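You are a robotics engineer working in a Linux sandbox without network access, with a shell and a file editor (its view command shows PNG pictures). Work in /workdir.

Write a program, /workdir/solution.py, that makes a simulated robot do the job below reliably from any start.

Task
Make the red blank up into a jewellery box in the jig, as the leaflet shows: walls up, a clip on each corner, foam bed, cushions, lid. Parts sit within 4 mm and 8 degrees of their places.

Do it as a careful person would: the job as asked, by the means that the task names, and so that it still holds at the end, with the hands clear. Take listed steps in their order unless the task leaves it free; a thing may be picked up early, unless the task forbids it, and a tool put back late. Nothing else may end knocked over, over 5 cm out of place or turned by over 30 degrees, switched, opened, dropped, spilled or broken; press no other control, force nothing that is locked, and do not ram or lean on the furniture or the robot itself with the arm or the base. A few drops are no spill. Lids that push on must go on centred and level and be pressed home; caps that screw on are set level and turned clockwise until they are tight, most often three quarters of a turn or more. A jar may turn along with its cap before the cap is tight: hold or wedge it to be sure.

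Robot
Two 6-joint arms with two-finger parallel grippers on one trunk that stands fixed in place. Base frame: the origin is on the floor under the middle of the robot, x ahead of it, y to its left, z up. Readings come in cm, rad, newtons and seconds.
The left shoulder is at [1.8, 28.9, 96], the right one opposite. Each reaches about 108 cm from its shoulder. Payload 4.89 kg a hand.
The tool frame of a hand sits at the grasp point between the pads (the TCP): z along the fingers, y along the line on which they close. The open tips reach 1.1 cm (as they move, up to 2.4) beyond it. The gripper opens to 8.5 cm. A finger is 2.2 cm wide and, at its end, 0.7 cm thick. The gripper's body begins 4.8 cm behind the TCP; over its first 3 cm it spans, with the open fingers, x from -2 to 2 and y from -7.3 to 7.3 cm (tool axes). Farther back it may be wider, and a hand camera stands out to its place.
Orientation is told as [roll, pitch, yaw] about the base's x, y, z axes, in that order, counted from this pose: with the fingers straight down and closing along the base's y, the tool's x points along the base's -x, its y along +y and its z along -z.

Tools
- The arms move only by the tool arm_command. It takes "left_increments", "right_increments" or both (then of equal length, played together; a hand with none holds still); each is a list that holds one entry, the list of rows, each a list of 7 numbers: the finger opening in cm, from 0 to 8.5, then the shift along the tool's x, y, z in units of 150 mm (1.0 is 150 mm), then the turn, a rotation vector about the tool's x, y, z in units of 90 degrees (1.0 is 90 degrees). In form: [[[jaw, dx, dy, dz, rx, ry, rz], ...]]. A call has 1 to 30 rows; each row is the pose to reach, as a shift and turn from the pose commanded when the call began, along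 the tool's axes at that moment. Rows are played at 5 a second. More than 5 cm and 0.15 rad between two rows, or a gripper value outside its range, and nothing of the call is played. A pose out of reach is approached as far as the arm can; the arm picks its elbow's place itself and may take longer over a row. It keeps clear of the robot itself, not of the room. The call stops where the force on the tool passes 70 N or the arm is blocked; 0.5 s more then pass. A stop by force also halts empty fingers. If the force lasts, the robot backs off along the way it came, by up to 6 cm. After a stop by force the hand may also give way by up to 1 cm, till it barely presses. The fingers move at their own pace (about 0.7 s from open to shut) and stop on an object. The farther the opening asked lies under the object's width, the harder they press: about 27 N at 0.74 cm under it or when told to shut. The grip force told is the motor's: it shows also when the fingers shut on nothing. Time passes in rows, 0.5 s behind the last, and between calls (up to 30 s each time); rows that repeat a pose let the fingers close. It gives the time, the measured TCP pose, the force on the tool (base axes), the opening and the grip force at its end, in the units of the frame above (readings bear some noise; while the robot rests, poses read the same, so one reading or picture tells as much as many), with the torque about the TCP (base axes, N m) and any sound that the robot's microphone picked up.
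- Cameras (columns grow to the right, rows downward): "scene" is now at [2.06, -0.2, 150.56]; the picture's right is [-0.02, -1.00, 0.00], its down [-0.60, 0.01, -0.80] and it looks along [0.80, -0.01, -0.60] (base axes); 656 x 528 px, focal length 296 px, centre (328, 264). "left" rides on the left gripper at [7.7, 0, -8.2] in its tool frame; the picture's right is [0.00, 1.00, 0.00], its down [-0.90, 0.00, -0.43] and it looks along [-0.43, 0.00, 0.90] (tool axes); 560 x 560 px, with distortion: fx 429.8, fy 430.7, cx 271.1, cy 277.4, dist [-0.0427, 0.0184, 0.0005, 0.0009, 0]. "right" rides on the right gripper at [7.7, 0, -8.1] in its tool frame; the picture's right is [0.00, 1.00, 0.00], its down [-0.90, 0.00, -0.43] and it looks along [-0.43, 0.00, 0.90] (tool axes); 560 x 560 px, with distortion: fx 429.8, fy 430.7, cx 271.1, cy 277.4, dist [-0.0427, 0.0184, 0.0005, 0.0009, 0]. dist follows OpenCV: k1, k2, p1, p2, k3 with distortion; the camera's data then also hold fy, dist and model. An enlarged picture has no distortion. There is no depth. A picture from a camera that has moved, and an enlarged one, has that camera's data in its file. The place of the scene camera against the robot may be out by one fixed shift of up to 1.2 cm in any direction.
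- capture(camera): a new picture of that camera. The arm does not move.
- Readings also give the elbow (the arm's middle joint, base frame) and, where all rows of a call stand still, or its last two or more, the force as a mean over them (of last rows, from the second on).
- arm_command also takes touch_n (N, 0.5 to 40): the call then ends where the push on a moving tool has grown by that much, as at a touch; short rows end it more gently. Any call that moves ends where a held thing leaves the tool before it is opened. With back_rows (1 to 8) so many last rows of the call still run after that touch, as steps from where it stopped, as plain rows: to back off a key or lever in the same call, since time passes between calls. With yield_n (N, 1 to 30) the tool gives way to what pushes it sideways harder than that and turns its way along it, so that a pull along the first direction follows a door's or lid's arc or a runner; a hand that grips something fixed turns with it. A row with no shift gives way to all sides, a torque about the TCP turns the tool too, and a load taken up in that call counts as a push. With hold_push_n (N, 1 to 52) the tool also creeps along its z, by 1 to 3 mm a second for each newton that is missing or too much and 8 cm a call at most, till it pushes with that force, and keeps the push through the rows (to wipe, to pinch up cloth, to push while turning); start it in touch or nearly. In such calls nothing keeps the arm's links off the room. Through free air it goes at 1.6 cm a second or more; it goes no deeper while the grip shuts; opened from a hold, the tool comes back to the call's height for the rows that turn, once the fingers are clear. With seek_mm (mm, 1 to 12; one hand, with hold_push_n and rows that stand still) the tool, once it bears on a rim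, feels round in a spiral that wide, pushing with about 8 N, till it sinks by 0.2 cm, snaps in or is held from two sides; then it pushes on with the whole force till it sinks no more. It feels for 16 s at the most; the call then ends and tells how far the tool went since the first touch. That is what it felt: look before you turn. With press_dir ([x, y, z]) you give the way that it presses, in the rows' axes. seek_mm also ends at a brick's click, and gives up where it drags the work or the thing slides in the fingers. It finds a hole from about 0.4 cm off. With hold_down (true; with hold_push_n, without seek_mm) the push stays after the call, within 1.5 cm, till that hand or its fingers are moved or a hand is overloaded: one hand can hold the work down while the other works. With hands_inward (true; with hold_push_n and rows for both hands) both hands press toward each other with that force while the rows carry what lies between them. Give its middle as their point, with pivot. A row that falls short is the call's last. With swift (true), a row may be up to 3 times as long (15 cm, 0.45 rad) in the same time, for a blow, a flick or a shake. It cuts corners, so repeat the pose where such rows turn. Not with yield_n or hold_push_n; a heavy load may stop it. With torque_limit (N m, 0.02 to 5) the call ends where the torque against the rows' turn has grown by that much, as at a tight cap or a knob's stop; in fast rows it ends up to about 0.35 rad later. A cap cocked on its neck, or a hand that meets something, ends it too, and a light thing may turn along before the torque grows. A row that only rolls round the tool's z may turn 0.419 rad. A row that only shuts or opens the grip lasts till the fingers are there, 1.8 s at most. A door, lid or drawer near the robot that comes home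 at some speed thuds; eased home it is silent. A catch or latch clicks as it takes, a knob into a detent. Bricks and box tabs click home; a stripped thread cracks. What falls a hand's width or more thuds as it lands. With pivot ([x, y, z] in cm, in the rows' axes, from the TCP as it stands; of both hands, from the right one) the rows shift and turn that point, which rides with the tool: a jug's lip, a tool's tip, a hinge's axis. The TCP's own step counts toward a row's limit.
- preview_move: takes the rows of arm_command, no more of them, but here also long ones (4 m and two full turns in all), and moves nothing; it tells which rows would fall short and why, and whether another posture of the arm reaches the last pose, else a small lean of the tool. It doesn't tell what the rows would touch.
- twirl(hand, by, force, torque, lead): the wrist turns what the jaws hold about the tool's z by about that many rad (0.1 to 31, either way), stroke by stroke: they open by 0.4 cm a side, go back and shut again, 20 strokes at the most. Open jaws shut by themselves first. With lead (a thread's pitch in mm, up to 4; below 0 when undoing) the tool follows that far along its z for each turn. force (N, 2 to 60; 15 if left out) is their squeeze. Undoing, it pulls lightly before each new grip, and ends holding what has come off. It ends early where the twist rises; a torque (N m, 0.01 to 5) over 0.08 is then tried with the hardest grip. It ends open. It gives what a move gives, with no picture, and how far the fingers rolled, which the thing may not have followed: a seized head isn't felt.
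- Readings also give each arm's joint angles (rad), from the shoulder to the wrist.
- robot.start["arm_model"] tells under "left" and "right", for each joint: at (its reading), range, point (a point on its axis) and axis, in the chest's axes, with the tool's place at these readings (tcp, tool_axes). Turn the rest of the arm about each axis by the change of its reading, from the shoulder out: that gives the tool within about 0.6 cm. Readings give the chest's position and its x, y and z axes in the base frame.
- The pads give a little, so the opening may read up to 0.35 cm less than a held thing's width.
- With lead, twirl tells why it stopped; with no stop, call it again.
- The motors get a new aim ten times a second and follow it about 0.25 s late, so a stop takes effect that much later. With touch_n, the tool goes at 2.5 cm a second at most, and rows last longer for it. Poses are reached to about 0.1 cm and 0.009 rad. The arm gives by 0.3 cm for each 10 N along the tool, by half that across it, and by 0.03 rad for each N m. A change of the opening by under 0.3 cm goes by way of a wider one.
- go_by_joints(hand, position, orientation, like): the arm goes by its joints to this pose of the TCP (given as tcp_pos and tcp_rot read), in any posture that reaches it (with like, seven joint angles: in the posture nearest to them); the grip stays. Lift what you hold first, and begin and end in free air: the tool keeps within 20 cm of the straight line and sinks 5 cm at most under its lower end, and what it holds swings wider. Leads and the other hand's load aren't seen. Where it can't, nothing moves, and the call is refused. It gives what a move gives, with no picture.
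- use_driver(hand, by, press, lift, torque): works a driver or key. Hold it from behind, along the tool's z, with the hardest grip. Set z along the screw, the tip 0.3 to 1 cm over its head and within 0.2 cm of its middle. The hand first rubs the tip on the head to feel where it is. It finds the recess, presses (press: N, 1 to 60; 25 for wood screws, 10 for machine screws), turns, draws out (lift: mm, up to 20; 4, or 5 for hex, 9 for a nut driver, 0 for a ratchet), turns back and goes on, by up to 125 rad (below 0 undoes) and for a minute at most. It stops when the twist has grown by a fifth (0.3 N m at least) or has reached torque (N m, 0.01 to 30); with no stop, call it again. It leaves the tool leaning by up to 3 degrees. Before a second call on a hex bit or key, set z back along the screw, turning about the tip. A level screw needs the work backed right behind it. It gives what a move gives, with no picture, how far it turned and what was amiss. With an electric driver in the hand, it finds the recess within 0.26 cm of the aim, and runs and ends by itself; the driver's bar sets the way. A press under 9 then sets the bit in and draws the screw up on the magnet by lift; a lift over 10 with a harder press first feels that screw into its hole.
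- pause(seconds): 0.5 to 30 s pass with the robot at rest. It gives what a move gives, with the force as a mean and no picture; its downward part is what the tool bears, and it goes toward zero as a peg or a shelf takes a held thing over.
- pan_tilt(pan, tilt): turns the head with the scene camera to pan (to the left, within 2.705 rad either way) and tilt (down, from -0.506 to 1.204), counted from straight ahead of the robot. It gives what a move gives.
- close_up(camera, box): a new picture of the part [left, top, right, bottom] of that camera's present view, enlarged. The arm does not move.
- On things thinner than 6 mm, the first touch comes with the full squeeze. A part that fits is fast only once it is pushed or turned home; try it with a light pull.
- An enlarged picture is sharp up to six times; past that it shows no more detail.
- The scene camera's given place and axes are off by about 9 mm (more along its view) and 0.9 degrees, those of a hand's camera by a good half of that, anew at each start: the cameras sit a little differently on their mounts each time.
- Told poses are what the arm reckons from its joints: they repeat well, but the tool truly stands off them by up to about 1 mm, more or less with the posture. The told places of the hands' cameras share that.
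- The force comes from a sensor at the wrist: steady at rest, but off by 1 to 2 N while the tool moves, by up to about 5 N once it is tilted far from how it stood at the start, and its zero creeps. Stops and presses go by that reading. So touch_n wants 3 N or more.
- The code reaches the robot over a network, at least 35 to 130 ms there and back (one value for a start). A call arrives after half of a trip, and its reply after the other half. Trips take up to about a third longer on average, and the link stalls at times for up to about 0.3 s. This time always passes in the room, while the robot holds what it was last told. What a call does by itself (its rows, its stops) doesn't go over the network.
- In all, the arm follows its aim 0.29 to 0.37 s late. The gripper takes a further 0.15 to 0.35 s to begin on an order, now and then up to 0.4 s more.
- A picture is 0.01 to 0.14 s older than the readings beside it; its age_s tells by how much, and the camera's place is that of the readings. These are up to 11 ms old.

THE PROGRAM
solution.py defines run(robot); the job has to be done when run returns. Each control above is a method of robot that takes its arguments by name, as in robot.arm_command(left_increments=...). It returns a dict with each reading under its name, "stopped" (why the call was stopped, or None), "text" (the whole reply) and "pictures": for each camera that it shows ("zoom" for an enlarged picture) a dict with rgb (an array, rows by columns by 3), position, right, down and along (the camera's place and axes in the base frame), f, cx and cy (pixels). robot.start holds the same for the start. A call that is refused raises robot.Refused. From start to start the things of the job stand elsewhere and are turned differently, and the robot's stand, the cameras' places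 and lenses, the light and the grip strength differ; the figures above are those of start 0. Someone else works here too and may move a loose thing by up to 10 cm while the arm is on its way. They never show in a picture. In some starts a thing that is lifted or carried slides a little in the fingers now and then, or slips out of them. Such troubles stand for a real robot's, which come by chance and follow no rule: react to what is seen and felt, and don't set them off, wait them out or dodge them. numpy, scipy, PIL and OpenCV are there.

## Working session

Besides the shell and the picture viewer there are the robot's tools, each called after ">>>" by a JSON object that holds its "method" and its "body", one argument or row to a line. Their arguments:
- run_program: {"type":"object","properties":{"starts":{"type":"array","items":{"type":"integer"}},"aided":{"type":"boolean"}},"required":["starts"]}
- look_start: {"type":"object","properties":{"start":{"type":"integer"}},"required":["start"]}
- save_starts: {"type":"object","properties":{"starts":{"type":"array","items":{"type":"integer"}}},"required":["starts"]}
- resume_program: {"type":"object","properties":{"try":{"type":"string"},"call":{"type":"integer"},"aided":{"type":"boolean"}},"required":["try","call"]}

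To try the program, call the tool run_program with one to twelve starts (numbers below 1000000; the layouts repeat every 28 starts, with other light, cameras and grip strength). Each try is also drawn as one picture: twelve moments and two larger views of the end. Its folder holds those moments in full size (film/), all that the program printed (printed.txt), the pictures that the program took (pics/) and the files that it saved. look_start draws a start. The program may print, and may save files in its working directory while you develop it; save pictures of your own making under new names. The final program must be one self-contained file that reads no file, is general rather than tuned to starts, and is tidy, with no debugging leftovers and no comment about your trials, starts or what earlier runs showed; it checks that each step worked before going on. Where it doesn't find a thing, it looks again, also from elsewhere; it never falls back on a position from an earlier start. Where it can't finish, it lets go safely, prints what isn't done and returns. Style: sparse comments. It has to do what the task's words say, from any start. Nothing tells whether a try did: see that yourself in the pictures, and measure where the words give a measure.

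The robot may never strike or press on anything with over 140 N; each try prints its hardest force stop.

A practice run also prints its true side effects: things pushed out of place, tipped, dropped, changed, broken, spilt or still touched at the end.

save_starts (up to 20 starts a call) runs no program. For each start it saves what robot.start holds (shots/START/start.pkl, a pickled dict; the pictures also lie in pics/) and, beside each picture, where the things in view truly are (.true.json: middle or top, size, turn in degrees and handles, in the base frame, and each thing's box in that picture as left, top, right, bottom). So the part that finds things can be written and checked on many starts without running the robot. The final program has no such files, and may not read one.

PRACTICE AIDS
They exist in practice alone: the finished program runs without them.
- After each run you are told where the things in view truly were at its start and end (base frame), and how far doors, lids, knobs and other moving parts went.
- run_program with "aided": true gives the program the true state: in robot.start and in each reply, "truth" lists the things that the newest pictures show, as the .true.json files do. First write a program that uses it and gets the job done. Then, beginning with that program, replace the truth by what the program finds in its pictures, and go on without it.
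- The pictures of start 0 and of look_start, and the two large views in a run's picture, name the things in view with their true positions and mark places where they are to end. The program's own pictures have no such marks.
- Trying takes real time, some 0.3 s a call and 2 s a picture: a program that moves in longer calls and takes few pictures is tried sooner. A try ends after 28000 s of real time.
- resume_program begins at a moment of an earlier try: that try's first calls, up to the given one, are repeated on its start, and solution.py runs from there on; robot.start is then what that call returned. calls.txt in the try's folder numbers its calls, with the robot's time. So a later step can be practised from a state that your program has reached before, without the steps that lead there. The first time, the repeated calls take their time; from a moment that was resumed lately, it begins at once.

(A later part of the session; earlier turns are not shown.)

```bash
cd /workdir/dev; cat c6_grasp.py; sed -n 1,230p c7_bench.py
```

```text
# ---------------------------------------------------------------- grasps

class Grasp:
    """A tool pose in a part's frame, with the width it holds and what it costs to rely on it.

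    play: room beside each finger. fits: the part can be seated with it. rough: it holds on corners only.
    """

    def __init__(self, axes, tip, width, cost, play, fits=True, rough=False):
        self.tool = pose(tip - axes[:, 2] * tip_reach(width), axes)
        self.width, self.opening = width, width + 2 * play
        self.cost, self.fits, self.rough = cost, fits, rough


def grasps_across(shape, y, middle, width, depths, sides, least, spacing):
    """Tool axes, tip place and pad area of the grips that close along y on two faces of a shape."""
    skin = shape.skin(spacing)
    skin = skin[shape.depth(skin) > -0.01] - middle
    across = skin @ y
    faces = [skin[abs(across - s * width / 2) < 0.06] for s in (1, -1)]
    beside = skin[(abs(across) > width / 2 + 0.08) & (abs(across) < width / 2 + 1.5)]
    for angle in np.radians(np.arange(0, 360, 15)):
        z = turn(y * angle) @ np.roll(y, 1)
        x = np.cross(y, z)
        flat = np.column_stack([x, z])
        patches, others = [(face @ flat).astype(np.float32) for face in faces], beside @ flat
        for side, depth in itertools.product(sides, depths):
            tip = min(p[:, 1].min() for p in patches) + depth
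            held = [p[(abs(p[:, 0] - side) < 1.1) & (p[:, 1] < tip) & (p[:, 1] > tip - 3.5)] for p in patches]
            if min(map(len, held)) < 3 or np.any((abs(others[:, 0] - side) < 1.25) & (others[:, 1] < tip + 0.15)):
                continue
            area = cv2.intersectConvexConvex(*map(cv2.convexHull, held))[0]
            if area > least:
                for s in (1, -1):
                    yield np.column_stack([s * x, s * y, z]), middle + side * x + tip * z, area


def clip_grasps():
    found, depths, sides = [], (0.6, 0.85, 1.1, 1.4, 1.7), np.arange(-1.6, 1.7, 0.27)
    for y, middle, width, cost in [(EY, -0.84 * EY, 0.72, 0), (EX, -0.84 * EX, 0.72, 0), (EZ, 0 * EZ, 1.6, 0.6),
                                   (EX, 0 * EX, 2.4, 0.4), (EY, 0 * EY, 2.4, 0.4)]:
        for axes, tip, area in grasps_across(CLIP.shape, y, middle, width, depths, sides, 0.3, 0.08):
            fits = width < 1 and area > 0.75 and axes[2, 2] < -0.85 and tip[2] - 1.1 * abs(axes[2, 0]) > -0.36
            hidden = axes[:, 0] @ (1, 1, 0) > 0
            found.append(Grasp(axes, tip, width, cost + 1 / area + 0.3 * hidden, 0.4, fits))
    return found


def cushion_grasps():
    found, depths, sides = [], (0.9, 1.4, 2.0, 2.6), np.arange(-2.1, 2.2, 0.7)
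    solid = Shape([rounded((1.8, 3.15, 1.35), 0.2)])
    for y, width, cost in [(EX, 3.6, 0), (EZ, 2.7, 0), (EY, 6.3, 0.5)]:
        for axes, tip, area in grasps_across(solid, y, 0 * y, width, depths, sides, 0.9, 0.15):
            off = np.linalg.norm(tip - axes[:, 2] * (tip @ axes[:, 2]))
            found.append(Grasp(axes, tip, width, cost + 1.5 / area + 0.3 * off, 0.45))
    return found


def handle_grasps(y, top, width, depth, play):
    """Grips from above on a bar that runs through a part's middle."""
    found = []
    for lean, s in itertools.product(np.radians(np.arange(-35, 36, 5)), (1, -1)):
        z = turn(y * lean) @ -EZ
        tip = EZ * (top - depth + 1.1 * abs(sin(lean)))
        found.append(Grasp(np.column_stack([s * np.cross(y, z), s * y, z]), tip, width, abs(lean), play))
    return found


def rough_grasps(shape, T, ground):
    """Grips on whatever corners and edges of a posed part lie opposite each other; good only for laying it anew."""
    found, points = [], np.vstack([shape.points, shape.corners])
    side, depth = block(np.arange(-1.6, 1.7, 0.2), np.arange(0.5, 2.8, 0.2), (0,)).T[:2]
    leans = [lean for lean in block(*[np.arange(-0.8, 0.9, 0.2)] * 2, (0,)) if np.linalg.norm(lean) < 0.85]
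    tips = block(np.linspace(-1.1, 1.1, 5), (0, 0.95), (0,))
    for lean, spin in itertools.product(leans, np.arange(18) * pi / 18):
        axes = T[:3, :3].T @ turn(lean) @ DOWN @ turn(EZ * spin)
        x, y, z = (points @ axes).T.astype(np.float32)
        tip = z.min() + depth
        inward = np.minimum(1.1 - abs(x - side[:, None]), tip[:, None] - z).astype(np.float32)
        bitten = inward > np.float32([-0.1, 0.15, 0.3, 0.45])[:, None, None]
        lows, highs = np.where(bitten, y, 9).min(2), np.where(bitten, y, -9).max(2)
        low, high, missed = lows[1], highs[1], np.maximum(lows - lows[0], highs[0] - highs) > 0.08
        ends = np.hstack([np.column_stack([side, end, tip])[:, None] + s * tips for s, end in [(-1, low), (1, high)]])
        ends = apply(T @ pose(R=axes), ends)
        tight = sum(w * (ground.sunk(ends, k).max(1) > 0) for k, w in enumerate((5, 3, 1.5, 0.5)))
        cost = 0.3 * abs(side) + 0.5 * abs(depth - 1.6) + 10 * missed[2] + 2 * missed[3]
        good = np.flatnonzero(~missed[1] & (high - low > 0.6) & (high - low < 7.6))
        for k in good[np.argsort((tight + cost)[good])[:4]]:
            a, b = ((x + 1j * z)[(inward[k] > 0.15) & (abs(y - end) < 0.04)] for end in (low[k], high[k]))
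            middle, width = axes @ (side[k], (low[k] + high[k]) / 2, tip[k]), high[k] - low[k]
            skew = abs(a[:, None] - b).min() / width
            if skew < 0.3:
                found += [Grasp(axes * (s, s, 1), middle, width, 3 + cost[k] + 6 * skew, 0.3, fits=False, rough=True)
                          for s in (1, -1)]
    return found


def cramped(clearance):
    return 10 - 30 * clearance if clearance < 0 else float(np.interp(clearance, Ground.MARGINS, (6, 2.5, 0.9, 0.3, 0.1, 0)))


def strain(arm, tool, grasp, ground):
    """What speaks against the hand opening and closing at a pose; infinite where it can't."""
    back = shifted(tool, -6 * tool[:3, 2])
    postures = [arm.posture(T) for T in (tool, raised(tool, 7), back)]
    if not all(postures):
        return np.inf
    wide = hand_points(grasp.opening)
    points = [apply(tool, wide), apply(tool, hand_points(grasp.width)),
              apply(between(tool, back, 0.5), wide[::3]), apply(back, wide[::3])]
    return (cramped(ground.clearance(np.vstack(points))) + 2 / min(p[0] for p in postures) ** 2
            + 4 * max(max(abs(p[1]) for p in postures) - 2.7, 0))


def plan(arm, T, grasps, targets, ground, floor, misses):
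    """The cheapest grasp to take a part from pose T to one of the targets, given as (cost, pose, is its final place)."""
    tools = np.array([g.tool for g in grasps])
    square = block((-1, 1), (-1, 1), (1,))
    tips = np.array([apply(g.tool, square * (1.1, g.opening / 2 + 0.7, tip_reach(g.opening))) for g in grasps])

    def leaning(P, lowest):
        tilt = np.arccos(np.clip(-tools[:, :3, 2] @ P[2, :3], -1, 1))
        return np.where((tilt < 1.1) & ((tips @ P[2, :3]).min(1) + P[2, 3] > lowest), (tilt / 0.7) ** 2, np.inf)

    unfit = np.array([0 if g.fits else np.inf for g in grasps])
    picking = leaning(T, floor + TABLE - BOARD) + [g.cost for g in grasps]
    for tool in misses:
        picking += 3 * np.exp(-np.linalg.norm(abs(T @ tools)[:, :3, :3] - abs(tool)[:3, :3], axis=(1, 2)) ** 2 / 0.1)
    placing = np.array([cost + leaning(P, floor + 0.1) + (unfit if final else 0) for cost, P, final in targets])
    best = (np.inf, None, None)
    for i in np.argsort(picking + placing.min(0)):
        if picking[i] + placing[:, i].min() >= best[0]:
            break
        so_far = picking[i] + strain(arm, T @ tools[i], grasps[i], ground)
        for k in np.argsort(placing[:, i]):
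            if so_far + placing[k, i] + 0.2 >= best[0]:
                break
            cost = so_far + placing[k, i] + strain(arm, targets[k][1] @ tools[i], grasps[i], ground)
            if cost < best[0]:
                best = cost, grasps[i], targets[k]
    return best


# ---------------------------------------------------------------- looking and handling

# Places in the jig's frame that each hand looks down on to search the bench.
SWEEP = [(-4, 17), (-5, 4), (13, 10), (15, -5), (13, -18), (15, -31), (6, -42), (-5, -32), (-5, -15)]
LEFT_SWEEP = [(0, 42), (-4, 26), (12, 32), (8, 54), (-8, 52)]


class Part:
    def __init__(self, kind, T):
        self.kind, self.shape, self.pose = kind, kind.shape, T
        self.fitted, self.lost, self.moves, self.misses = False, False, 0, []

    def missed_here(self):
        """The tool poses at which a grip has failed near the part's present place."""
        return [tool for tool in self.misses if apart(tool, self.pose)[0] < self.kind.radius + 3]


class Tray:
    def __init__(self, shape, T):
        self.shape, self.pose, self.home = shape, T, T


class Bench:
    """The two arms and what they know of the bench."""

    def __init__(self, robot):
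        self.left, self.right = Arm(robot, 'left'), Arm(robot, 'right')
        self.J, self.fixed, self.trays, self.parts, self.views = None, [], [], [], []
        self.front = self.end = -np.inf
        self.working = self.left

    def at(self, x, y, z=0.0):
        return apply(self.J, (x, y, z))

    def solids(self, without):
        return [(thing.shape, thing.pose) for thing in self.trays + self.parts if thing is not without]

    def ground(self, without=None):
        return Ground(self.J, self.fixed + self.solids(without)) if self.fixed else None

    def screens(self, point, without=None):
        """The things that may hide a place from a camera."""
        near = [(shape, T) for shape, T in self.solids(without) if shape.depth(apply(inv(T), point)) < 9]
        return [(FIXTURE, self.J, -0.15)] + [(shape, T, -0.05) for shape, T in near]

    def on_table(self, points):
        q = apply(inv(self.J), points)
        return (q[..., 0] > self.front - 0.5) & (q[..., 0] < 27) & (q[..., 1] > self.end - 0.5) & (q[..., 1] < 62)

    def travel(self, arm, target, ground, load=np.zeros((0, 3)), jaw=None, hold=2):
        """Goes to a pose, no higher over the things on the way than it has to."""
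        if ground is None:
            return arm.go(target, jaw, hold)
        route = [arm.aim] + arm.spins(arm.aim, target)
        points = np.vstack([hand_points(arm.jaw)[::4], hand_points(arm.jaw if jaw is None else jaw)[::4], load])
        steps = [between(A, B, k) for A, B in zip(route, route[1:]) for k in (0, 0.33, 0.67)] + [target]
        lifts = [(T[2, 3], ground.sunk(apply(T, points), -1).max() + 0.6) for T in steps]
        height = max((z + lift for z, lift in lifts if lift > 0), default=0)
        high = [raised(T, max(height - T[2, 3], 0)) for T in route]
        if high[0][2, 3] > route[0][2, 3]:
            high.insert(0, high[0])
        if high[-1][2, 3] > target[2, 3]:
            high += [high[-1], target]
        arrived = arm.move(*high, step=4.7, swing=0.145, jaw=jaw, hold=hold)
        # Rows are relative, so small errors would add up unless the aim is reset at rest.
        log('   travel', *apart(arm.aim, arm.pose)) if apart(arm.aim, arm.pose)[0] > 0.3 else None
        arm.aim = arm.pose
        return arrived

    def sight(self, arm, point, distance, ground, lean, spin):
        """The reachable and clear pose nearest to the wanted one that looks at a point."""
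        for extra, more in itertools.product((0, 4, 9), (0, 0.1, 0.2, 0.3, 0.45, 0.6)):
            T = arm.sighting(point, distance + extra, lean + more, spin)
            posture = arm.posture(T)
            if posture and posture[0] > 2 and (not ground or ground.sunk(apply(T, hand_points(8.5)[::4]), -1).max() < -0.7):
                return T

    def viewpoints(self, arm, point, kind, ground):
        """Three poses that show a part well and from different sides."""
        options = []
        marks = point + block((-0.4, 0.4), (-0.4, 0.4), (0.2,)) * kind.radius
        for lean, spin in itertools.product((0.05, 0.3, 0.55), np.linspace(-2.7, 2.7, 9)):
            T = self.sight(arm, point, 20 + 0.9 * kind.radius, ground, lean, spin)
            if T is not None:
                way = unit((T @ arm.mount)[:3, 3] - point)
                blocked = (ground.sunk(marks[:, None] + np.arange(1, 10, 0.15)[:, None] * way) > 0).any(1).mean()
                options.append((way[2] - blocked, way, spin, T))
        chosen = []
        while options and len(chosen) < 3:
            worth = [w + 2 * min([0.6] + [np.linalg.norm(way - other[1]) for other in chosen]) for w, way, _, _ in options]
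            chosen.append(options.pop(int(np.argmax(worth))))
        chosen.sort(key=lambda option: option[2])
        now = arm.posture(arm.aim)
        return [option[3] for option in (chosen[::-1] if now and now[1] > 0 else chosen)]

    def shoot(self, arm, poses, ground, point=None, width=None):
        """Takes a picture from each pose, with the other arm out of the way."""
        views = []
        if arm is not self.working:
            self.park(self.working)
            self.working = arm
        for T in poses:
            if T is not None:
                self.travel(arm, T, ground, jaw=8.5)
                views.append(arm.look(point, width))
        return views

    def views_of(self, arm, kind, point, part):
        poses = self.viewpoints(arm, point, kind, self.ground(part))
        return self.shoot(arm, poses, self.ground(), point, 2.4 * kind.radius + 3.5)

    def inspect(self, arm, kind, point, part=None):
        """The pose of a part of that kind near a point, or None."""
        views = self.views = self.views_of(arm, kind, point, part)
        if not views:
            return None
        others = [p for p in self.parts if p is not part]
        found = kind.locate(views, point, self.on_table, others, self.screens(point, part), [part.pose] if part else [])
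        log('inspect', kind.name, point - self.J[:3, 3], [(f[0], f[1], round(np.degrees(tilt_of(f[2])))) for f in found[:2]], found and err(kind, found[0][2]))
        save('inspect', views, kind=kind.name, point=point, J=self.J, balance=arm.balance, edges=(self.front, self.end))
        if not found or not convincing(*found[0][:2]):
            return None
        # A cushion's top and bottom look alike; one on its side has most likely rolled away from the jig.
        T, top = found[0][2], EZ + 0.3 * unit(point - self.J[:3, 3]) + (0.6 * part.pose[:3, 2] if part else 0)
        return T @ pose(R=DOWN) if kind is CUSHION and T[:3, 2] @ top < 0 else T

    def calibrate(self, arm, J, slack):
        """Fits the jig and the camera's mount to views from all round, and notes the camera's colour cast."""
        ways = [(0.3, -1.6, 27), (0.15, 0, 27), (0.55, 0, 30), (0.3, 1.6, 27), (0.45, 2.8, 27)]
        poses = [self.sight(arm, J[:3, 3], distance, None, lean, spin) for lean, spin, distance in ways]
        views = self.views = self.shoot(arm, poses, None, J[:3, 3], 24)
        for hunt in (2.5, 1.0, 0.0):
            J, agree = fit(views, JIG, J, [0.4, 0.3, 0.3, 0.2, 0.15, 0.1, 0.1], slack, hunt=hunt, mount=True)
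        log('jig', arm.side, agree, J[:3, 3], yaw_of(J))
        save('cal', views, J=J)
        if agree > 0.6:
            arm.balance = grey_balance(views, J)
            return level(J[:3, 3], yaw_of(J))
        arm.mount = arm.told_mount

    def place_jig(self, J):
        self.J, self.fixed = J, [(FIXTURE, J), (BEHIND, J)]

    def park(self, arm):
        self.travel(arm, arm.leaning((50, 1.15 * arm.base[1], 105), 0.2), self.ground(), jaw=8.5)

    def find_jig(self):
        """Finds the jig by eye, and its height by touch."""
        arm = self.right
        for x, y in [(80, -10), (80, -32), (78, 10), (62, -12), (92, -15)]:
            views = self.shoot(arm, [self.sight(arm, np.array([x, y, 75.0]), 50, None, 0.45, -2.8)], None)
            match, J = jig_in(views[0], 75.0) if views else (0, None)
            J = self.calibrate(arm, J, (3, 3, 3, 0.001, 0.001, 0.2)) if match > 0.55 else None
            if J is not None:
                break
        else:
            raise Trouble('the jig was not found')
        self.place_jig(J)
        error = 0.5 - self.press(arm, self.at(0, 0, 0.5), 7, 1.1)
        if abs(error) < 0.5:
            slack = (1, 1, 0.002, 0.001, 0.001, 0.1)
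            J = fit(self.views, JIG, raised(J, error), [0.5, 0.3, 0.2, 0.1, 0.1], slack, mount=True)[0]
            self.place_jig(level(J[:3, 3], yaw_of(J)))
        log('felt', error, self.J[:3, 3], (inv(arm.told_mount) @ arm.mount)[:3, 3])

    def overlook(self, arm, places, distance=34):
        """Wide views from straight above places in the jig's frame."""
        ground = self.ground()
        return self.shoot(arm, [self.sight(arm, self.at(x, y), distance, ground, 0.45, 2.8) for x, y in places], ground)

    def gather(self, arm, views, kind, count, z=0.0):
        """Up to that many parts of a kind that the views hint at, besides the known ones."""
        found = []
        for worth, point in sightings(views, kind, self.J[2, 3] + z, self.on_table, self.parts)[:count + 5]:
            known = [p.pose[:3, 3] for p in self.parts if p.kind is kind]
            if len(found) == count or any(np.linalg.norm((point - q)[:2]) < 0.8 * kind.radius for q in known):
                continue
            T = self.inspect(arm, kind, point)
            if T is not None and all(np.linalg.norm(T[:3, 3] - q) > 0.5 * kind.radius for q in known):
                found.append(Part(kind, T))
                self.parts.append(found[-1])
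        return found

    def survey(self):
        """Maps the table's edges, the trays and all the parts."""
        views = self.overlook(self.right, SWEEP)
        self.front, self.end = table_edges(views, self.J)
        self.trays = [Tray(shape, T) for shape, T in trays_in(views, self.J)]
        save('survey', views, J=self.J, balance=self.right.balance)
        for kind, count, z in [(BED, 1, 0), (CUSHION, 2, 0), (CLIP, 4, 0), (BLANK, 1, RAILS)]:
            self.gather(self.right, views, kind, count, z)
        self.calibrate(self.left, self.J, (0.15, 0.15, 0.02, 0.001, 0.001, 0.01))
        self.gather(self.left, self.overlook(self.left, LEFT_SWEEP[:1], 40), LID, 1, 0.7)

    def search(self, arm, kind, near=None):
        """A part of that kind that is not known yet: looks round a place first, then everywhere."""
        sweeps = [(self.right, SWEEP), (self.left, LEFT_SWEEP)][::1 if arm is self.right else -1]
        rounds = [(*sweep, distance) for distance in (34, 27) for sweep in sweeps]
        if near is not None:
            x, y, _ = apply(inv(self.J), near)
            rounds.insert(0, (arm, [(x, y + 6), (x, y - 6)], 36))
        for eye, places, distance in rounds:
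            found = self.gather(eye, self.overlook(eye, places, distance), kind, 1, 0.7)
            if found:
                return found[0]
        raise Trouble(f'a {kind.name} was not found')

    def renew(self, arm, part):
        """Looks where a part is now."""
        others = [p.pose[:3, 3] for p in self.parts if p.kind is part.kind and p is not part]
        T = None if part.lost else self.inspect(arm, part.kind, part.pose[:3, 3], part)
        if T is None or any(np.linalg.norm(T[:3, 3] - q) < 0.5 * part.kind.radius for q in others):
            self.parts.remove(part)
            T = self.search(arm, part.kind, part.pose[:3, 3]).pose
            self.parts[-1] = part
        part.pose, part.lost = T, False

    def approach(self, arm, part, grasp, sure):
        """Brings the open hand before a part; gives the pose to grip it at, or None if it is no longer there."""
        kind, tool = part.kind, part.pose @ grasp.tool
        self.travel(arm, shifted(tool, -6 * tool[:3, 2]), self.ground(), jaw=grasp.opening)
        views, screens = [arm.look(part.pose[:3, 3], 2.4 * kind.radius + 1.5)], self.screens(part.pose[:3, 3], part)
        T = fit(views, kind.shape, part.pose, [0.25, 0.15, 0.1], (0.03, 0.03, 0.01, 0.003, 0.003, 0.02), screens=screens)[0]
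        support = kind.support(views, T, screens)
        log('take', kind.name, support, T[:3, 3] - part.pose[:3, 3], err(kind, T))
        save('take', views, kind=kind.name, T=part.pose, J=self.J, balance=arm.balance)
        if convincing(*support):
            return T @ grasp.tool
```

```bash
cd /workdir/dev; sed -n 231,420p c7_bench.py
```

```text
        return tool if sure else None

    def take(self, arm, tool, grasp):
        """Grips at a pose; tells whether the fingers hold the part and nothing else."""
        arm.move(shifted(tool, -3 * tool[:3, 2]), step=1.5, hold=1)
        arm.move(tool, step=0.6, hold=2, touch_n=6)
        if apart(arm.pose, tool)[0] < 0.35:
            arm.grip(0 if grasp.rough else grasp.width - 0.8)
            log('gripped', grasp.width, arm.gap, arm.force)
            if arm.holds(grasp.width):
                return True
        self.release(arm, grasp)
        return False

    def release(self, arm, grasp):
        arm.grip(grasp.opening)
        arm.move(shifted(arm.aim, -4 * arm.aim[:3, 2]), step=1.2)

    def in_hand(self, arm, kind, held):
        """The pose of a part in the hand, where it can only have slid and turned between the pads."""
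        view, found = arm.look(apply(arm.pose, held[:3, 3]), 2.4 * kind.radius + 0.5), []
        pad = pose(EZ * (tip_reach(arm.gap) - 0.5))
        # One view hardly tells a clip's shift sideways from a slide down; only the slide is likely.
        slack = (0.04, 0.05, 0.3, 0.003, 0.03, 0.003) if kind is CLIP else (0.3, 0.05, 0.3, 0.003, 0.15, 0.003)
        for angle, hunt in [(0, 0), (0, 0.7)] + [(s * a, 0.7) for a in (0.15, 0.3, 0.5) for s in (1, -1)]:
            T = arm.pose @ pad @ pose(R=turn(EY * angle)) @ inv(pad) @ held
            T = fit([view], kind.shape, T, [0.3, 0.2, 0.12, 0.08, 0.06], slack, arm.pose[:3, :3], hunt=hunt)[0]
            edges = evidence(view, kind.shape, T) / kind.radius
            found.append((edges - 0.2 * hunt - 0.6 * sqrt(abs(angle)) * (2 if kind is CLIP else 1), inv(arm.pose) @ T))
        edges, T = max(found, key=lambda f: f[0])
        T[1, 3] = held[1, 3]
        log('in hand', kind.name, edges, T[:3, 3] - held[:3, 3], turn_of(T @ inv(held)), err(kind, arm.pose @ T))
        save('hand', [view], kind=kind.name, held=held, T=arm.pose @ T, J=self.J, balance=arm.balance)
        return T if edges > 0.4 else None

    def carry(self, arm, part, grasp, target):
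        """Takes a gripped part to a pose; gives its pose in the hand then, or None if it is not seen there."""
        held = inv(grasp.tool)
        self.travel(arm, target @ grasp.tool, self.ground(part), apply(held, part.kind.skin[::3]))
        part.pose, part.lost = arm.pose @ held, not arm.holds(grasp.width)
        return None if part.lost else self.in_hand(arm, part.kind, held)

    def set_down(self, arm, part, grasp, target):
        """Lays a gripped part down by touch and lets go of it."""
        hover = raised(target, 1.8)
        held = self.carry(arm, part, grasp, hover)
        if arm.holds(grasp.width):
            known = held is not None and not grasp.rough and arm.posture(target @ inv(held))
            if known:
                arm.move(hover @ inv(held), step=1)
            arm.move(raised(arm.aim, -1.8 if known else -2.5), step=0.4, hold=1, touch_n=4)
            part.pose = target
        self.release(arm, grasp)

    def stages(self, arm, part, rests):
        """Targets for laying a part down on a free stretch of the board, in each of the given ways."""
        points = apply(self.J, block(np.arange(-11, 8), np.arange(-36, 40), (BOARD,)))
        later, now = (np.linalg.norm((points - a.base)[:, :2], axis=1) for a in (self.right, arm))
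        worth = (np.minimum(self.ground(part).room(points) - part.kind.radius, 4.5)
                 - 0.1 * abs(later - 72) - 0.3 * np.maximum(now - 82, 0))
        for tool in part.misses:
            worth -= 3 * (np.linalg.norm(points - tool[:3, 3], axis=1) < 7)
        targets = []
        for _ in range(3):
            spot = points[worth.argmax()]
            worth[np.linalg.norm(points - spot, axis=1) < 8] -= 10
            away = unit((spot - self.right.base)[:2])
            for (cost, rest), yaw in itertools.product(rests, np.arange(12) * pi / 6):
                R = turn(EZ * yaw) @ rest
                # A part is easiest to right with its top toward the arm; a clip that stands like a roof, with it sideways.
                top, roof = R[:2, 2], part.kind is CLIP and R[2, 0] + R[2, 1] < -0.5
                averted = 3 * abs(top @ away) if roof else 1.5 * (top @ away + np.linalg.norm(top))
                targets.append((cost + averted, pose(spot - EZ * (part.shape.corners @ R[2]).min(), R), False))
        return targets

    def pointing(self, arm, point, spin=0.0):
        """The most upright pose that puts the lowest edge of the shut finger tips on a point."""
        for lean in np.arange(0.03, 0.8, 0.05):
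            T = arm.leaning(point, lean, spin)
            edge = -np.sign(T[2, :2].round(3)) * (1.1, 0.7)
            T = shifted(T, -T[:3, :3] @ (*edge, tip_reach(0)))
            if all(posture and posture[0] > 1.5 for posture in map(arm.posture, (T, raised(T, 4)))):
                return T

    def press(self, arm, point, force, depth, pull=(0, 0)):
        """Presses on a point with shut fingers, up to a force or a depth; gives how far down they got.

        Sideways the fingers give way, but for a pull that is a share of the push.
        """
        T = self.pointing(arm, point)
        if T is None:
            raise Trouble('the jig is out of reach')
        self.travel(arm, raised(T, 1.5), self.ground(), jaw=0, hold=3)
        zero, push = arm.force, np.zeros(3)
        arm.move(T, step=0.6, hold=1)
        for _ in range(int(2 * depth + force / 5) + 3):
            aside = np.clip(0.025 * (push[:2] + np.multiply(pull, push[2])), -0.3, 0.3) * (push[2] > 4)
            arm.move(shifted(arm.aim, (*aside, -min(0.45, 0.03 * force))), hold=2)
            push, sunk = arm.force - zero, T[2, 3] - arm.pose[2, 3]
            if push[2] > force or sunk > depth or arm.stopped:
                break
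        log('press', apply(inv(self.J), point), push, sunk)
        arm.move(shifted(arm.pose, -1.5 * T[:3, 2]), step=1.0)
        return sunk

    def trays_near(self, part, reach):
        body = apply(part.pose, part.kind.skin)
        shallow = [tray for tray in self.trays if tray.shape is not TRAYS[0]]
        return [tray for tray in shallow if tray.shape.depth(apply(inv(tray.pose), body)).min() < reach]

    def review_trays(self, arm, part):
        """Looks again at the trays that the hand may have shifted beside a part."""
        for tray in self.trays_near(part, 3.0):
            x, y, _ = apply(inv(self.J), tray.pose[:3, 3])
            views = self.overlook(arm, [(x - 3, y - 4), (x - 3, y + 4)], 30)
            T, agree = fit(views, tray.shape, tray.pose, [0.4, 0.3, 0.25, 0.2], (1, 1, 0.01, 0.001, 0.001, 0.1), hunt=1.5)
            log('tray again', agree, (T - tray.pose)[:3, 3], yaw_of(T) - yaw_of(tray.pose))
            save('tray', views, T=T, old=tray.pose, k=TRAYS.index(tray.shape))
            if agree > 0.3:
                tray.pose = T

    def draw_tray(self, arm, tray, part):
        """Draws a tray a little away from a part beside it; tells whether there was a way to."""
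        ground, (*half, high) = self.ground(tray), tray.shape.corners.max(0)
        local = apply(inv(tray.pose), part.pose[:3, 3])[:2]
        k = np.argmax(abs(local) - half)
        way, rim = -np.sign(local[k]) * tray.pose[:3, k], apply(tray.pose, tray.shape.points)
        others = Ground(self.J, self.fixed + [(t.shape, t.pose) for t in self.trays if t is not tray])
        shifts = [s * way for s in (2.0, 1.5, 1.0) if others.sunk(rim + s * way + 0.5 * EZ, 3).max() < 0
                  and apart(shifted(tray.pose, s * way), tray.home)[0] < 3.3]
        if abs(local[k]) < half[k] or not shifts:
            return False
        options = []
        for across, side, along in itertools.product((0, 1), (1, -1), (-3, 0, 3)):
            spot = np.roll((side * (half[across] - 0.12), along), across)
            for grasp in handle_grasps((EX, EY)[across], high, 0.25, 1.0, 0.5):
                tool = tray.pose @ level((*spot, 0)) @ grasp.tool
                cost = grasp.cost + sum(strain(arm, T, grasp, ground) for T in (tool, shifted(tool, shifts[0])))
                options.append((cost, tool, grasp))
        cost, tool, grasp = min(options, key=lambda option: option[0])
        log('draw tray', cost, shifts[0], (inv(tray.pose) @ tool)[:3, 3], grasp.cost)
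        if cost > 4:
            return False
        self.travel(arm, shifted(tool, -6 * tool[:3, 2]), self.ground(), jaw=grasp.opening)
        if self.take(arm, tool, grasp):
            arm.move(shifted(arm.aim, shifts[0]), step=0.3, hold=1, touch_n=5)
            tray.pose = shifted(tray.pose, (arm.pose - tool)[:3, 3] * (1, 1, 0))
            self.release(arm, grasp)
        return True

    def drag(self, arm, part):
        """Drags a part out of a tight spot under the shut fingers; tells whether there was a way to."""
        ground, body = self.ground(part), apply(part.pose, part.kind.skin)
        foot, top = np.array([*part.pose[:2, 3], body[:, 2].min() + 0.2]), body[body[:, 2] > body[:, 2].max() - 0.15]
        spot = top[np.linalg.norm(top - top.mean(0), axis=1).argmin()]
        crowd = cv2.GaussianBlur(np.clip(ground.maps[-2] - foot[2] - 0.3, 0, 2.5), (0, 0), 1.5 / ground.CELL)
        lines = foot + np.arange(0, 6, 0.25)[:, None] * np.array([turn(EZ * k * pi / 24) @ EX for k in range(48)])[:, None]
        free = np.cumprod((abs(ground.sunk(lines, -2) - 0.1) < 0.5) & self.on_table(2 * lines - foot), axis=1)
        cells = ground.cells(lines)
        relief = crowd[tuple(cells[0, 0])] - crowd[cells[..., 0], cells[..., 1]]
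        gain = free * (relief - 0.03 * np.linalg.norm(lines - foot, axis=2))
        shift, T = lines.reshape(-1, 3)[gain.argmax()] - foot, self.pointing(arm, spot)
        if gain.max() < 0.12 or T is None:
            return False
        room = min(ground.clearance(apply(shifted(T, k * shift - 0.15 * EZ), hand_points(0))) for k in np.linspace(0, 1, 6))
        log('drag', gain.max(), shift, room, pi - tilt_of(T), apply(inv(part.pose), spot))
        if room <= 0:
            return False
        self.travel(arm, raised(T, 1.5), self.ground(), jaw=0, hold=3)
        arm.move(raised(T, -0.4), step=0.25, hold=1, touch_n=3)
        arm.move(raised(arm.aim, -0.15), shifted(arm.aim, shift - 0.15 * EZ), step=0.2, hold=1)
        log('dragged', arm.force, (arm.pose - T)[:3, 3])
        arm.move(raised(arm.aim, 2), step=0.7)
        part.pose = shifted(part.pose, shift / 2)
        return True

    def make_room(self, arm, part):
        return any(self.draw_tray(arm, tray, part) for tray in self.trays_near(part, 1.2)) or self.drag(arm, part)

    def clear_hands(self):
        """Sets down whatever the hands still hold and takes them away."""
        for arm in (self.right, self.left):
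            if arm.gap > arm.jaw + 0.12:
                arm.move(raised(arm.aim, -15), step=0.5, touch_n=5)
                arm.grip(arm.gap + 1)
        self.park(self.working)
```

```bash
cd /workdir/dev; cat c8_job.py; cat e_0.py
```

```text
# ---------------------------------------------------------------- the job

PINCH = Grasp(np.eye(3), EZ, 0.2, 0, 1.1)

# How a kind of part may be gripped, and the ways to lay it down on the way, each with what is then still to do.
Recipe = namedtuple('Recipe', 'kind grasps rests')
Move = namedtuple('Move', 'cost arm grasp target final risk')


def pinch(hinge, along, side, pitch):
    """Tool pose that holds a wall near its crease, bent up by the pitch."""
    z, y = np.array([0, -cos(pitch), -sin(pitch)]), side * np.array([0, -sin(pitch), cos(pitch)])
    return hinge @ pose(EX * along - z * (0.6 + tip_reach(0.2)), np.column_stack([np.cross(y, z), y, z]))


def nearest_half_turn(T, yaw):
    return T @ level((0, 0, 0), pi * round(wrap(yaw - yaw_of(T)) / pi))


class Job(Bench):
    def __init__(self, robot):
        super().__init__(robot)
        sides = [turn(EX * pi / 2), turn(-EY * pi / 2)]
        tipping = [R @ turn(EZ * a) for R in sides for a in (-0.55, 0.55)]
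        rests = [(4, np.eye(3))] + [(13, R) for R in sides] + [(16, R) for R in tipping] + [(22, turn(EX * pi))]
        self.clips = Recipe(CLIP, clip_grasps(), rests)

    def loose(self, kind):
        known = [p for p in self.parts if p.kind is kind and not p.fitted]
        return known or [self.search(self.left if kind is LID else self.right, kind)]

    def fitted(self, kind):
        return [p.pose for p in self.parts if p.kind is kind and p.fitted]

    def plan_pinch(self, blank, ground):
        """The wall, the place along it, the hand's side and its two pitches for carrying the blank, and the target."""
        options = []
        for k, end, side, half in itertools.product(range(4), (1, -1), (1, -1), (0, pi)):
            along, target = end * (HALF[1 - k % 2] - 1.45), self.J @ level((0, 0, RAILS + 0.1), half)
            cost, pitches = apart(blank.pose, target)[1], (0.44, 0.56, 0.7, 0.84)
            (here, first), (there, last) = (
                min((strain(self.right, pinch(T @ HINGES[k], along, side, t), PINCH, ground) + t, t) for t in pitches)
                for T in (blank.pose, target))
            options.append((cost + here + there, k, along, side, first, last, target))
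        cost, *best = min(options, key=lambda option: option[0])
        log('pinch', cost, best[:5])
        if cost == np.inf:
            raise Trouble('the blank is out of reach')
        return best

    def carry_blank(self, blank, folds):
        """Pinches a wall beside the rails and lays the blank on them."""
        arm, ground = self.right, self.ground(blank)
        k, along, side, first, last, target = self.plan_pinch(blank, ground)
        hinge, most = blank.pose @ HINGES[k], min((last + 0.09) / 0.57, 1.05)
        tool = pinch(hinge, along, side, first)
        back = shifted(tool, hinge[:3, :3] @ turn(EX * folds[k]) @ EY * 3.5)
        self.travel(arm, back, self.ground(), jaw=PINCH.opening)
        if arm.move(tool, step=0.8, hold=2, touch_n=8):
            arm.grip(0)
        if not arm.holds(PINCH.width):
            arm.move(back, step=1.5, jaw=PINCH.opening)
            return
        # The wall springs back: bent this far, it carries the base about level.
        folds[k] = max(folds[k], 0.57 * most - 0.09)
        arm.move(pinch(hinge, along, side, most), swing=0.1, hold=1)
        arm.move(raised(pinch(hinge, along, side, last), 0.8), step=1, swing=0.1)
        held = inv(pinch(pose(), along, side, last)) @ pose(R=turn(EX * (last - folds[k]))) @ inv(HINGES[k])
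        tool = pinch(target @ HINGES[k] @ pose(EY * 0.3), along, side, last)
        if self.travel(arm, raised(tool, 1.5), ground, apply(held, BLANK.skin[::7])):
            arm.move(raised(tool, 0.05), step=0.5, hold=2, touch_n=6)
        blank.pose = level((*(arm.pose @ inv(tool) @ target)[:2, 3], target[2, 3]), yaw_of(target))
        blank.shape = blank_shape(folds, unseen=np.flatnonzero(folds))
        arm.grip(1.6)
        arm.move(shifted(arm.aim, -3 * arm.aim[:3, 2]), step=1)

    def slide_blank(self, blank, target):
        """Slides the blank along the rails under the tips of the open fingers."""
        arm, top = self.right, raised(blank.pose, 0.1)
        for lean, half in itertools.product(np.arange(0, 0.6, 0.08), (0, pi)):
            R = target[:3, :3].T @ self.J[:3, :3] @ turn(-EY * lean) @ DOWN @ turn(EZ * half)
            tool = pose(EZ * 1.1 * sin(lean) - R[:, 2] * tip_reach(8.5), R)
            if all(arm.posture(raised(T @ tool, 3)) for T in (top, target)):
                break
        self.travel(arm, raised(top @ tool, 1.2), self.ground(), jaw=8.5)
        arm.move(raised(top @ tool, -0.4), step=0.5, hold=2)
        pressed = arm.pose
        arm.move(target @ inv(blank.pose) @ arm.aim, step=0.2, swing=0.04, hold=3)
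        log('slid', arm.force, (inv(target @ inv(blank.pose) @ pressed) @ arm.pose)[:3, 3])
        arm.move(raised(arm.aim, 2), step=0.7)
        blank.pose = target

    def lay_blank(self, blank):
        """Carries and slides the blank until it is seen to lie square on the rails."""
        arm, folds = self.right, np.zeros(4)
        for _ in range(9):
            yaw = yaw_of(blank.pose)
            self.renew(arm, blank)
            blank.pose = nearest_half_turn(blank.pose, yaw)
            if tilt_of(blank.pose) < 0.1:
                flat = level(blank.pose[:3, 3], yaw_of(blank.pose))
                blank.pose = fit(self.views, blank.shape, flat, [0.5, 0.3, 0.2, 0.1], (1, 1, 0.3, 0.005, 0.005, 0.1))[0]
            target = nearest_half_turn(self.J @ level((0, 0, RAILS + 0.1)), yaw_of(blank.pose))
            off, angle = apart(blank.pose, target)
            log('blank', (inv(self.J) @ blank.pose)[:3, 3], off, angle, walls())
            if off < 0.3 and angle < 0.035:
                return
            if off < 2.5 and angle < 0.45:
                self.slide_blank(blank, level((*target[:2, 3], blank.pose[2, 3]), yaw_of(target)))
            else:
                self.carry_blank(blank, folds)
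        raise Trouble('the blank does not lie square on the jig')

    def raise_walls(self):
        """Presses the blank home, corner by corner: all four walls at once would jam on the rails."""
        arm = self.right
        blank = self.loose(BLANK)[0]
        self.lay_blank(blank)
        blank.shape, blank.pose = BOX, self.J @ level((0, 0, FLOOR - 0.1))
        self.press(arm, self.at(0, 0, RAILS + 0.2), 30, 0.8)
        for x, y in [(2.6, -3.9), (2.6, 3.9), (-2.6, 3.9), (-2.6, -3.9)]:
            for s in (1, -1):
                self.press(arm, self.at(s * x, s * y, RAILS), 45, RAILS - 0.5, -0.2 * s * unit((x, y)))
            if self.press(arm, self.at(0, 0, RAILS), 52, RAILS - FLOOR - 0.1) < RAILS - FLOOR - 0.15:
                continue
            self.press(arm, self.at(0, 0, FLOOR + 0.2), 20, 1)
            views = self.views_of(arm, BLANK, self.at(0, 0, 2), blank)
            T, agree = fit(views, blank_shape((1.52,) * 4), blank.pose, [0.4, 0.3, 0.2], screens=[(FIXTURE, self.J, -0.05)])
            log('box', agree, (inv(self.J) @ T)[:3, 3], turn_of(T), walls())
            save('box', views, J=self.J, balance=arm.balance)
            if agree > 0.4 and apart(T, blank.pose)[0] < 0.35:
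                blank.fitted, blank.pose = True, shifted(blank.pose, (T - blank.pose)[:3, 3] * (1, 1, 0))
                return
        raise Trouble('the walls did not go up')

    def stand(self):
        """Targets for laying the lid on the blank's stand, which both hands reach."""
        spot = self.at(-2, 20, RAILS + 0.2)
        x, y, _ = spot - self.right.base
        return [(4, level(spot, atan2(y, x) + yaw), False) for yaw in (0, pi)]

    def next_move(self, part, recipe, seats):
        """The best arm, grasp and target for a part: a seat if one grasp takes it there, else a better rest."""
        ground, grasps, rests = self.ground(part), recipe.grasps, recipe.rests
        if len(rests) > 1:
            grasps = grasps + rough_grasps(part.shape, part.pose, ground)
            rests = rests + [(22 + 1.5 * part.moves, part.pose[:3, :3])]
        best = Move(np.inf, None, None, None, False, np.inf)
        for arm in (self.right, self.left):
            extra = 2 * (arm is self.left) + 1.5 * (arm is not self.working)
            if best.cost > 7 + extra:
                targets = self.stages(arm, part, rests) if rests else self.stand()
                targets += [(-part.moves, seat, True) for seat in seats if arm is self.right]
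                cost, grasp, target = plan(arm, part.pose, grasps, targets, ground, self.J[2, 3] + BOARD, part.missed_here())
                if cost + extra < best.cost:
                    risk = grasp.cost + strain(arm, part.pose @ grasp.tool, grasp, ground)
                    best = Move(cost + extra, arm, grasp, *target[1:], risk)
        if best.arm: log('plan', best.cost, best.arm.side, best.final, (inv(self.J) @ best.target)[:3, 3], 'width', best.grasp.width, 'rough' * best.grasp.rough, 'leans', [pi - tilt_of(T @ best.grasp.tool) for T in (part.pose, best.target)], 'strains', [strain(best.arm, T @ best.grasp.tool, best.grasp, ground) for T in (part.pose, best.target)], 'risk', best.risk)
        return best

    def bring(self, part, recipe, seats, fetch=True):
        """Lays a part down anew until one grasp takes it to a seat; with fetch, grips it then."""
        before, arm, shoves = None, None, 0
        for _ in range(20):
            self.renew(arm or (self.left if apply(inv(self.J), part.pose[:3, 3])[1] > 23 else self.right), part)
            _, arm, grasp, target, final, risk = self.next_move(part, recipe, seats)
            if risk + 2 * len(part.missed_here()) > 6 and shoves < 4 and self.make_room(self.working, part):
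                self.review_trays(self.working, part)
                part.misses, shoves = [], shoves + 1
                continue
            if arm is None:
                break
            if final and not fetch:
                return
            if arm is not self.working:
                continue
            sure, before = before is not None and apart(before, part.pose)[0] < 0.2, part.pose
            tool = self.approach(arm, part, grasp, sure)
            if tool is None:
                continue
            if not self.take(arm, tool, grasp):
                part.misses.append(tool)
                self.review_trays(arm, part)
            elif final:
                return grasp, target
            else:
                self.set_down(arm, part, grasp, target)
                arm, part.moves = None, part.moves + 1
        raise Trouble(f'a {part.kind.name} could not be picked up')

    def put_aside(self, part, grasp):
        """Lays a part back on the bench after it would not go in."""
        arm, ground = self.right, self.ground(part)
        targets = self.stand() if part.kind is LID else self.stages(arm, part, [(0, np.eye(3))])
        self.set_down(arm, part, grasp, min(targets, key=lambda t: strain(arm, t[1] @ grasp.tool, grasp, ground))[1])

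    def seated(self, part, seat):
        """Looks whether a part sits in its seat."""
        part.pose = seat
        views, screens = self.views_of(self.right, part.kind, seat[:3, 3], part), self.screens(seat[:3, 3], part)
        starts = [shifted(seat, step) for step in [(0, 0, 0), *block((-0.12, 0.12), (-0.12, 0.12), (0.05,))]]
        slack = (0.3, 0.3, 0.3, 0.1, 0.1, 0.1)
        fits = [fit(views, part.shape, T, [0.25, 0.15, 0.1, 0.06], slack, screens=screens)[0] for T in starts]
        support, T = max(((part.kind.support(views, T, screens), T) for T in fits), key=lambda f: f[0])
        off, angle = apart(T, seat)
        log('seated', part.kind.name, support, (T - seat)[:3, 3], angle, err(part.kind, seat), walls())
        save('seated', views, kind=part.kind.name, seat=seat, J=self.J, balance=self.right.balance, screens=[(k.name, p.pose) for p in self.parts if p is not part for k in [p.kind]])
        part.fitted = convincing(*support) and off < 0.32 and angle < 0.11
        if part.fitted:
            part.pose = T
        return part.fitted

    def assemble(self, recipe, seats, insert):
        """Fills all the seats with parts of a kind; seats in one place count as one."""
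        arm = self.right
        for _ in range(len(seats) + 6):
            part = min(self.loose(recipe.kind), key=lambda p: tilt_of(p.pose))
            grasp, seat = self.bring(part, recipe, seats)
            if insert(part, grasp, seat):
                if self.seated(part, seat):
                    seats = [other for other in seats if apart(other, seat)[0] > 1]
            elif arm.holds(grasp.width):
                self.put_aside(part, grasp)
            if not seats:
                return
        raise Trouble(f'a {recipe.kind.name} does not sit in its place')

    def push_clip(self, part, grasp, seat):
        """Catches both walls from outside, draws them upright and pushes the clip down over them."""
        arm, outward = self.right, seat[:3, :3] @ (-1, -1, 0)

        def at(out, up):
            return shifted(seat, out * outward + up * EZ)

        held = self.carry(arm, part, grasp, at(0.35, 2.6))
        if held is None:
            return False
        arm.descend(at(0.35, 1.9) @ inv(held), 0.7)
        caught = arm.move(at(0.35, 1.0) @ inv(held), step=0.25, hold=1, touch_n=4)
        if caught:
            arm.move(at(0, 1.0) @ inv(held), step=0.12, hold=1)
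            arm.move(at(0, -0.15) @ inv(held), step=0.2, hold=2, touch_n=7)
        log('pushed', caught, apply(inv(seat), (arm.pose @ held)[:3, 3]), arm.force, walls(arm), err(CLIP, arm.pose @ held))
        if caught:
            self.release(arm, grasp)
            part.pose = seat
            # The walls' spring works the box up out of the jig unless it is pressed home again.
            self.press(arm, self.at(0, 0, FLOOR + 0.4), 15, 0.8)
        return caught

    def lower(self, part, grasp, seat, rim, over=False):
        """Lowers a part into its seat, or over it; where it lands on the rim, shifts it off and tries again."""
        arm, shift = self.right, np.zeros(3)
        held = self.carry(arm, part, grasp, raised(seat, rim + 1.3))
        for attempt in range(8):
            if held is None:
                break
            tool = shifted(seat, shift) @ inv(held)
            arm.descend(raised(tool, rim + 0.5), 0.8)
            force, torque = arm.force, arm.torque
            arm.move(raised(tool, rim + 0.3), hold=1)
            log('lower', shift, (arm.pose - tool)[:3, 3], err(part.kind, arm.pose @ held) if walls(arm) else '')
            arm.move(raised(tool, -0.15), step=0.25, hold=2, touch_n=4)
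            log('   first', (arm.pose - tool)[:3, 3], arm.force - force, arm.torque - torque)
            arm.move(raised(arm.aim, -0.2), hold=3)
            short, push, twist = arm.pose[2, 3] - tool[2, 3], arm.force - force, arm.torque - torque
            log('   more', (arm.pose - tool)[:3, 3], push, twist, walls(arm), err(part.kind, arm.pose @ held))
            if short < 0.3:
                part.pose = arm.pose @ held
                return True
            contact = np.cross(EZ, twist) * 100 / max(push[2], 2)
            shift = shift + np.clip(contact / 3, -1, 1) * (0.12 if over else -0.1)
            arm.move(raised(arm.aim, rim + 1.3 - short), step=0.6, hold=1)
            held = self.in_hand(arm, part.kind, held) if arm.holds(grasp.width) else None
        return False

    def middle(self, height, yaw):
        """A level pose midway between the clips."""
        x, y, _ = np.mean(self.fitted(CLIP), axis=0)[:3, 3]
        return level((x, y, self.J[2, 3] + height), yaw_of(self.J) + yaw)

    def corners(self):
        return [self.J @ level((4.18 * x, 5.68 * y, FLOOR + 2.33), atan2(y, x) + 0.75 * pi)
                for x in (1, -1) for y in (1, -1)]

    def lay_out_clips(self):
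        """Rights the clips beforehand, so that the walls need not stand long without them."""
        while sum(p.kind is CLIP for p in self.parts) < 4:
            self.search(self.right, CLIP)
        for part in self.loose(CLIP):
            move = self.next_move(part, self.clips, self.corners())
            if not move.final or move.risk > 6:
                self.bring(part, self.clips, self.corners(), fetch=False)

    def fit_clips(self):
        self.assemble(self.clips, self.corners(), self.push_clip)
        log('pressed', walls(self.right), [(t['centre'], t['yaw'], t['tilt']) for t in truth('corner clip')])

    def lay_bed(self, part, grasp, seat):
        """Lowers the bed between the clips; under their lips it has room to be centred in the box."""
        arm, done = self.right, self.lower(part, grasp, seat, 3.15)
        if done:
            off, rest = (self.fitted(BLANK)[0] - part.pose)[:3, 3] * (1, 1, 0), raised(arm.aim, (arm.pose - arm.aim)[2, 3])
            arm.move(raised(rest, 0.25), shifted(rest, off + 0.25 * EZ), shifted(rest, off), step=0.1, hold=2)
            log('centred', off, arm.force, (arm.pose - arm.aim)[:3, 3])
            self.release(arm, grasp)
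        return done

    def fit_bed(self):
        recipe = Recipe(BED, handle_grasps(EX, 0.8, 1.8, 1.2, 0.8), [(4, np.eye(3))])
        self.assemble(recipe, [self.middle(FLOOR + 0.8, s * pi / 2) for s in (1, -1)], self.lay_bed)

    def lay_cushion(self, part, grasp, seat):
        done = self.lower(part, grasp, seat, 1.6)
        if done:
            self.release(self.right, grasp)
        return done

    def fit_cushions(self):
        bed = self.fitted(BED)[0]
        bed = level((*bed[:2, 3], self.J[2, 3] + FLOOR), yaw_of(bed))
        recipe = Recipe(CUSHION, cushion_grasps(), [(4, np.eye(3)), (13, turn(EY * pi / 2)), (13, turn(-EY * pi / 2))])
        self.assemble(recipe, [bed @ level((2.75 * s, 0, 1.35), yaw) for s in (1, -1) for yaw in (0, pi)], self.lay_cushion)

    def close_box(self, part, grasp, seat):
        """Lowers the lid over the clips and presses it home."""
        done = self.lower(part, grasp, seat, 1.35, over=True)
        if done:
            self.right.move(raised(self.right.aim, -0.8), step=0.15, hold=2, touch_n=8)
            log('home', self.right.force, (self.right.pose - seat @ grasp.tool)[:3, 3])
            self.release(self.right, grasp)
        return done

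    def fit_lid(self):
        recipe = Recipe(LID, handle_grasps(EY, 2.0, 2.2, 1.6, 0.8), [])
        self.assemble(recipe, [self.middle(FLOOR + 3.33, s * pi / 2) for s in (1, -1)], self.close_box)
        log('END', [(t['name'], t['centre'], t['yaw'], t['tilt']) for t in _LOG['truth'] or [] if t['name'] in NAMES.values()])


def run(robot):
    robot = Spy(robot)
    job = Job(robot)
    steps = [('walls', job.raise_walls), ('clips', job.fit_clips), ('foam bed', job.fit_bed),
             ('cushions', job.fit_cushions), ('lid', job.fit_lid)]
    try:
        job.find_jig()
        job.survey()
        checkpoint(job, 'survey')
        job.lay_out_clips()
        while steps:
            steps[0][1]()
            log('DONE', steps[0][0], [(t['name'], t['centre'], t['yaw'], t['tilt']) for t in _LOG['truth'] or [] if t['name'] in NAMES.values()] if steps[0][0] == 'cushions' else '')
            checkpoint(job, steps[0][0].replace(' ', ''))
            steps.pop(0)
        print('The box is made up.')
    except Exception as trouble:
        log('FAILED', __import__('traceback').format_exc())
        print(f'Stopped: {trouble}. Not done: {", ".join(name for name, _ in steps)}.')
    job.clear_hands()
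```

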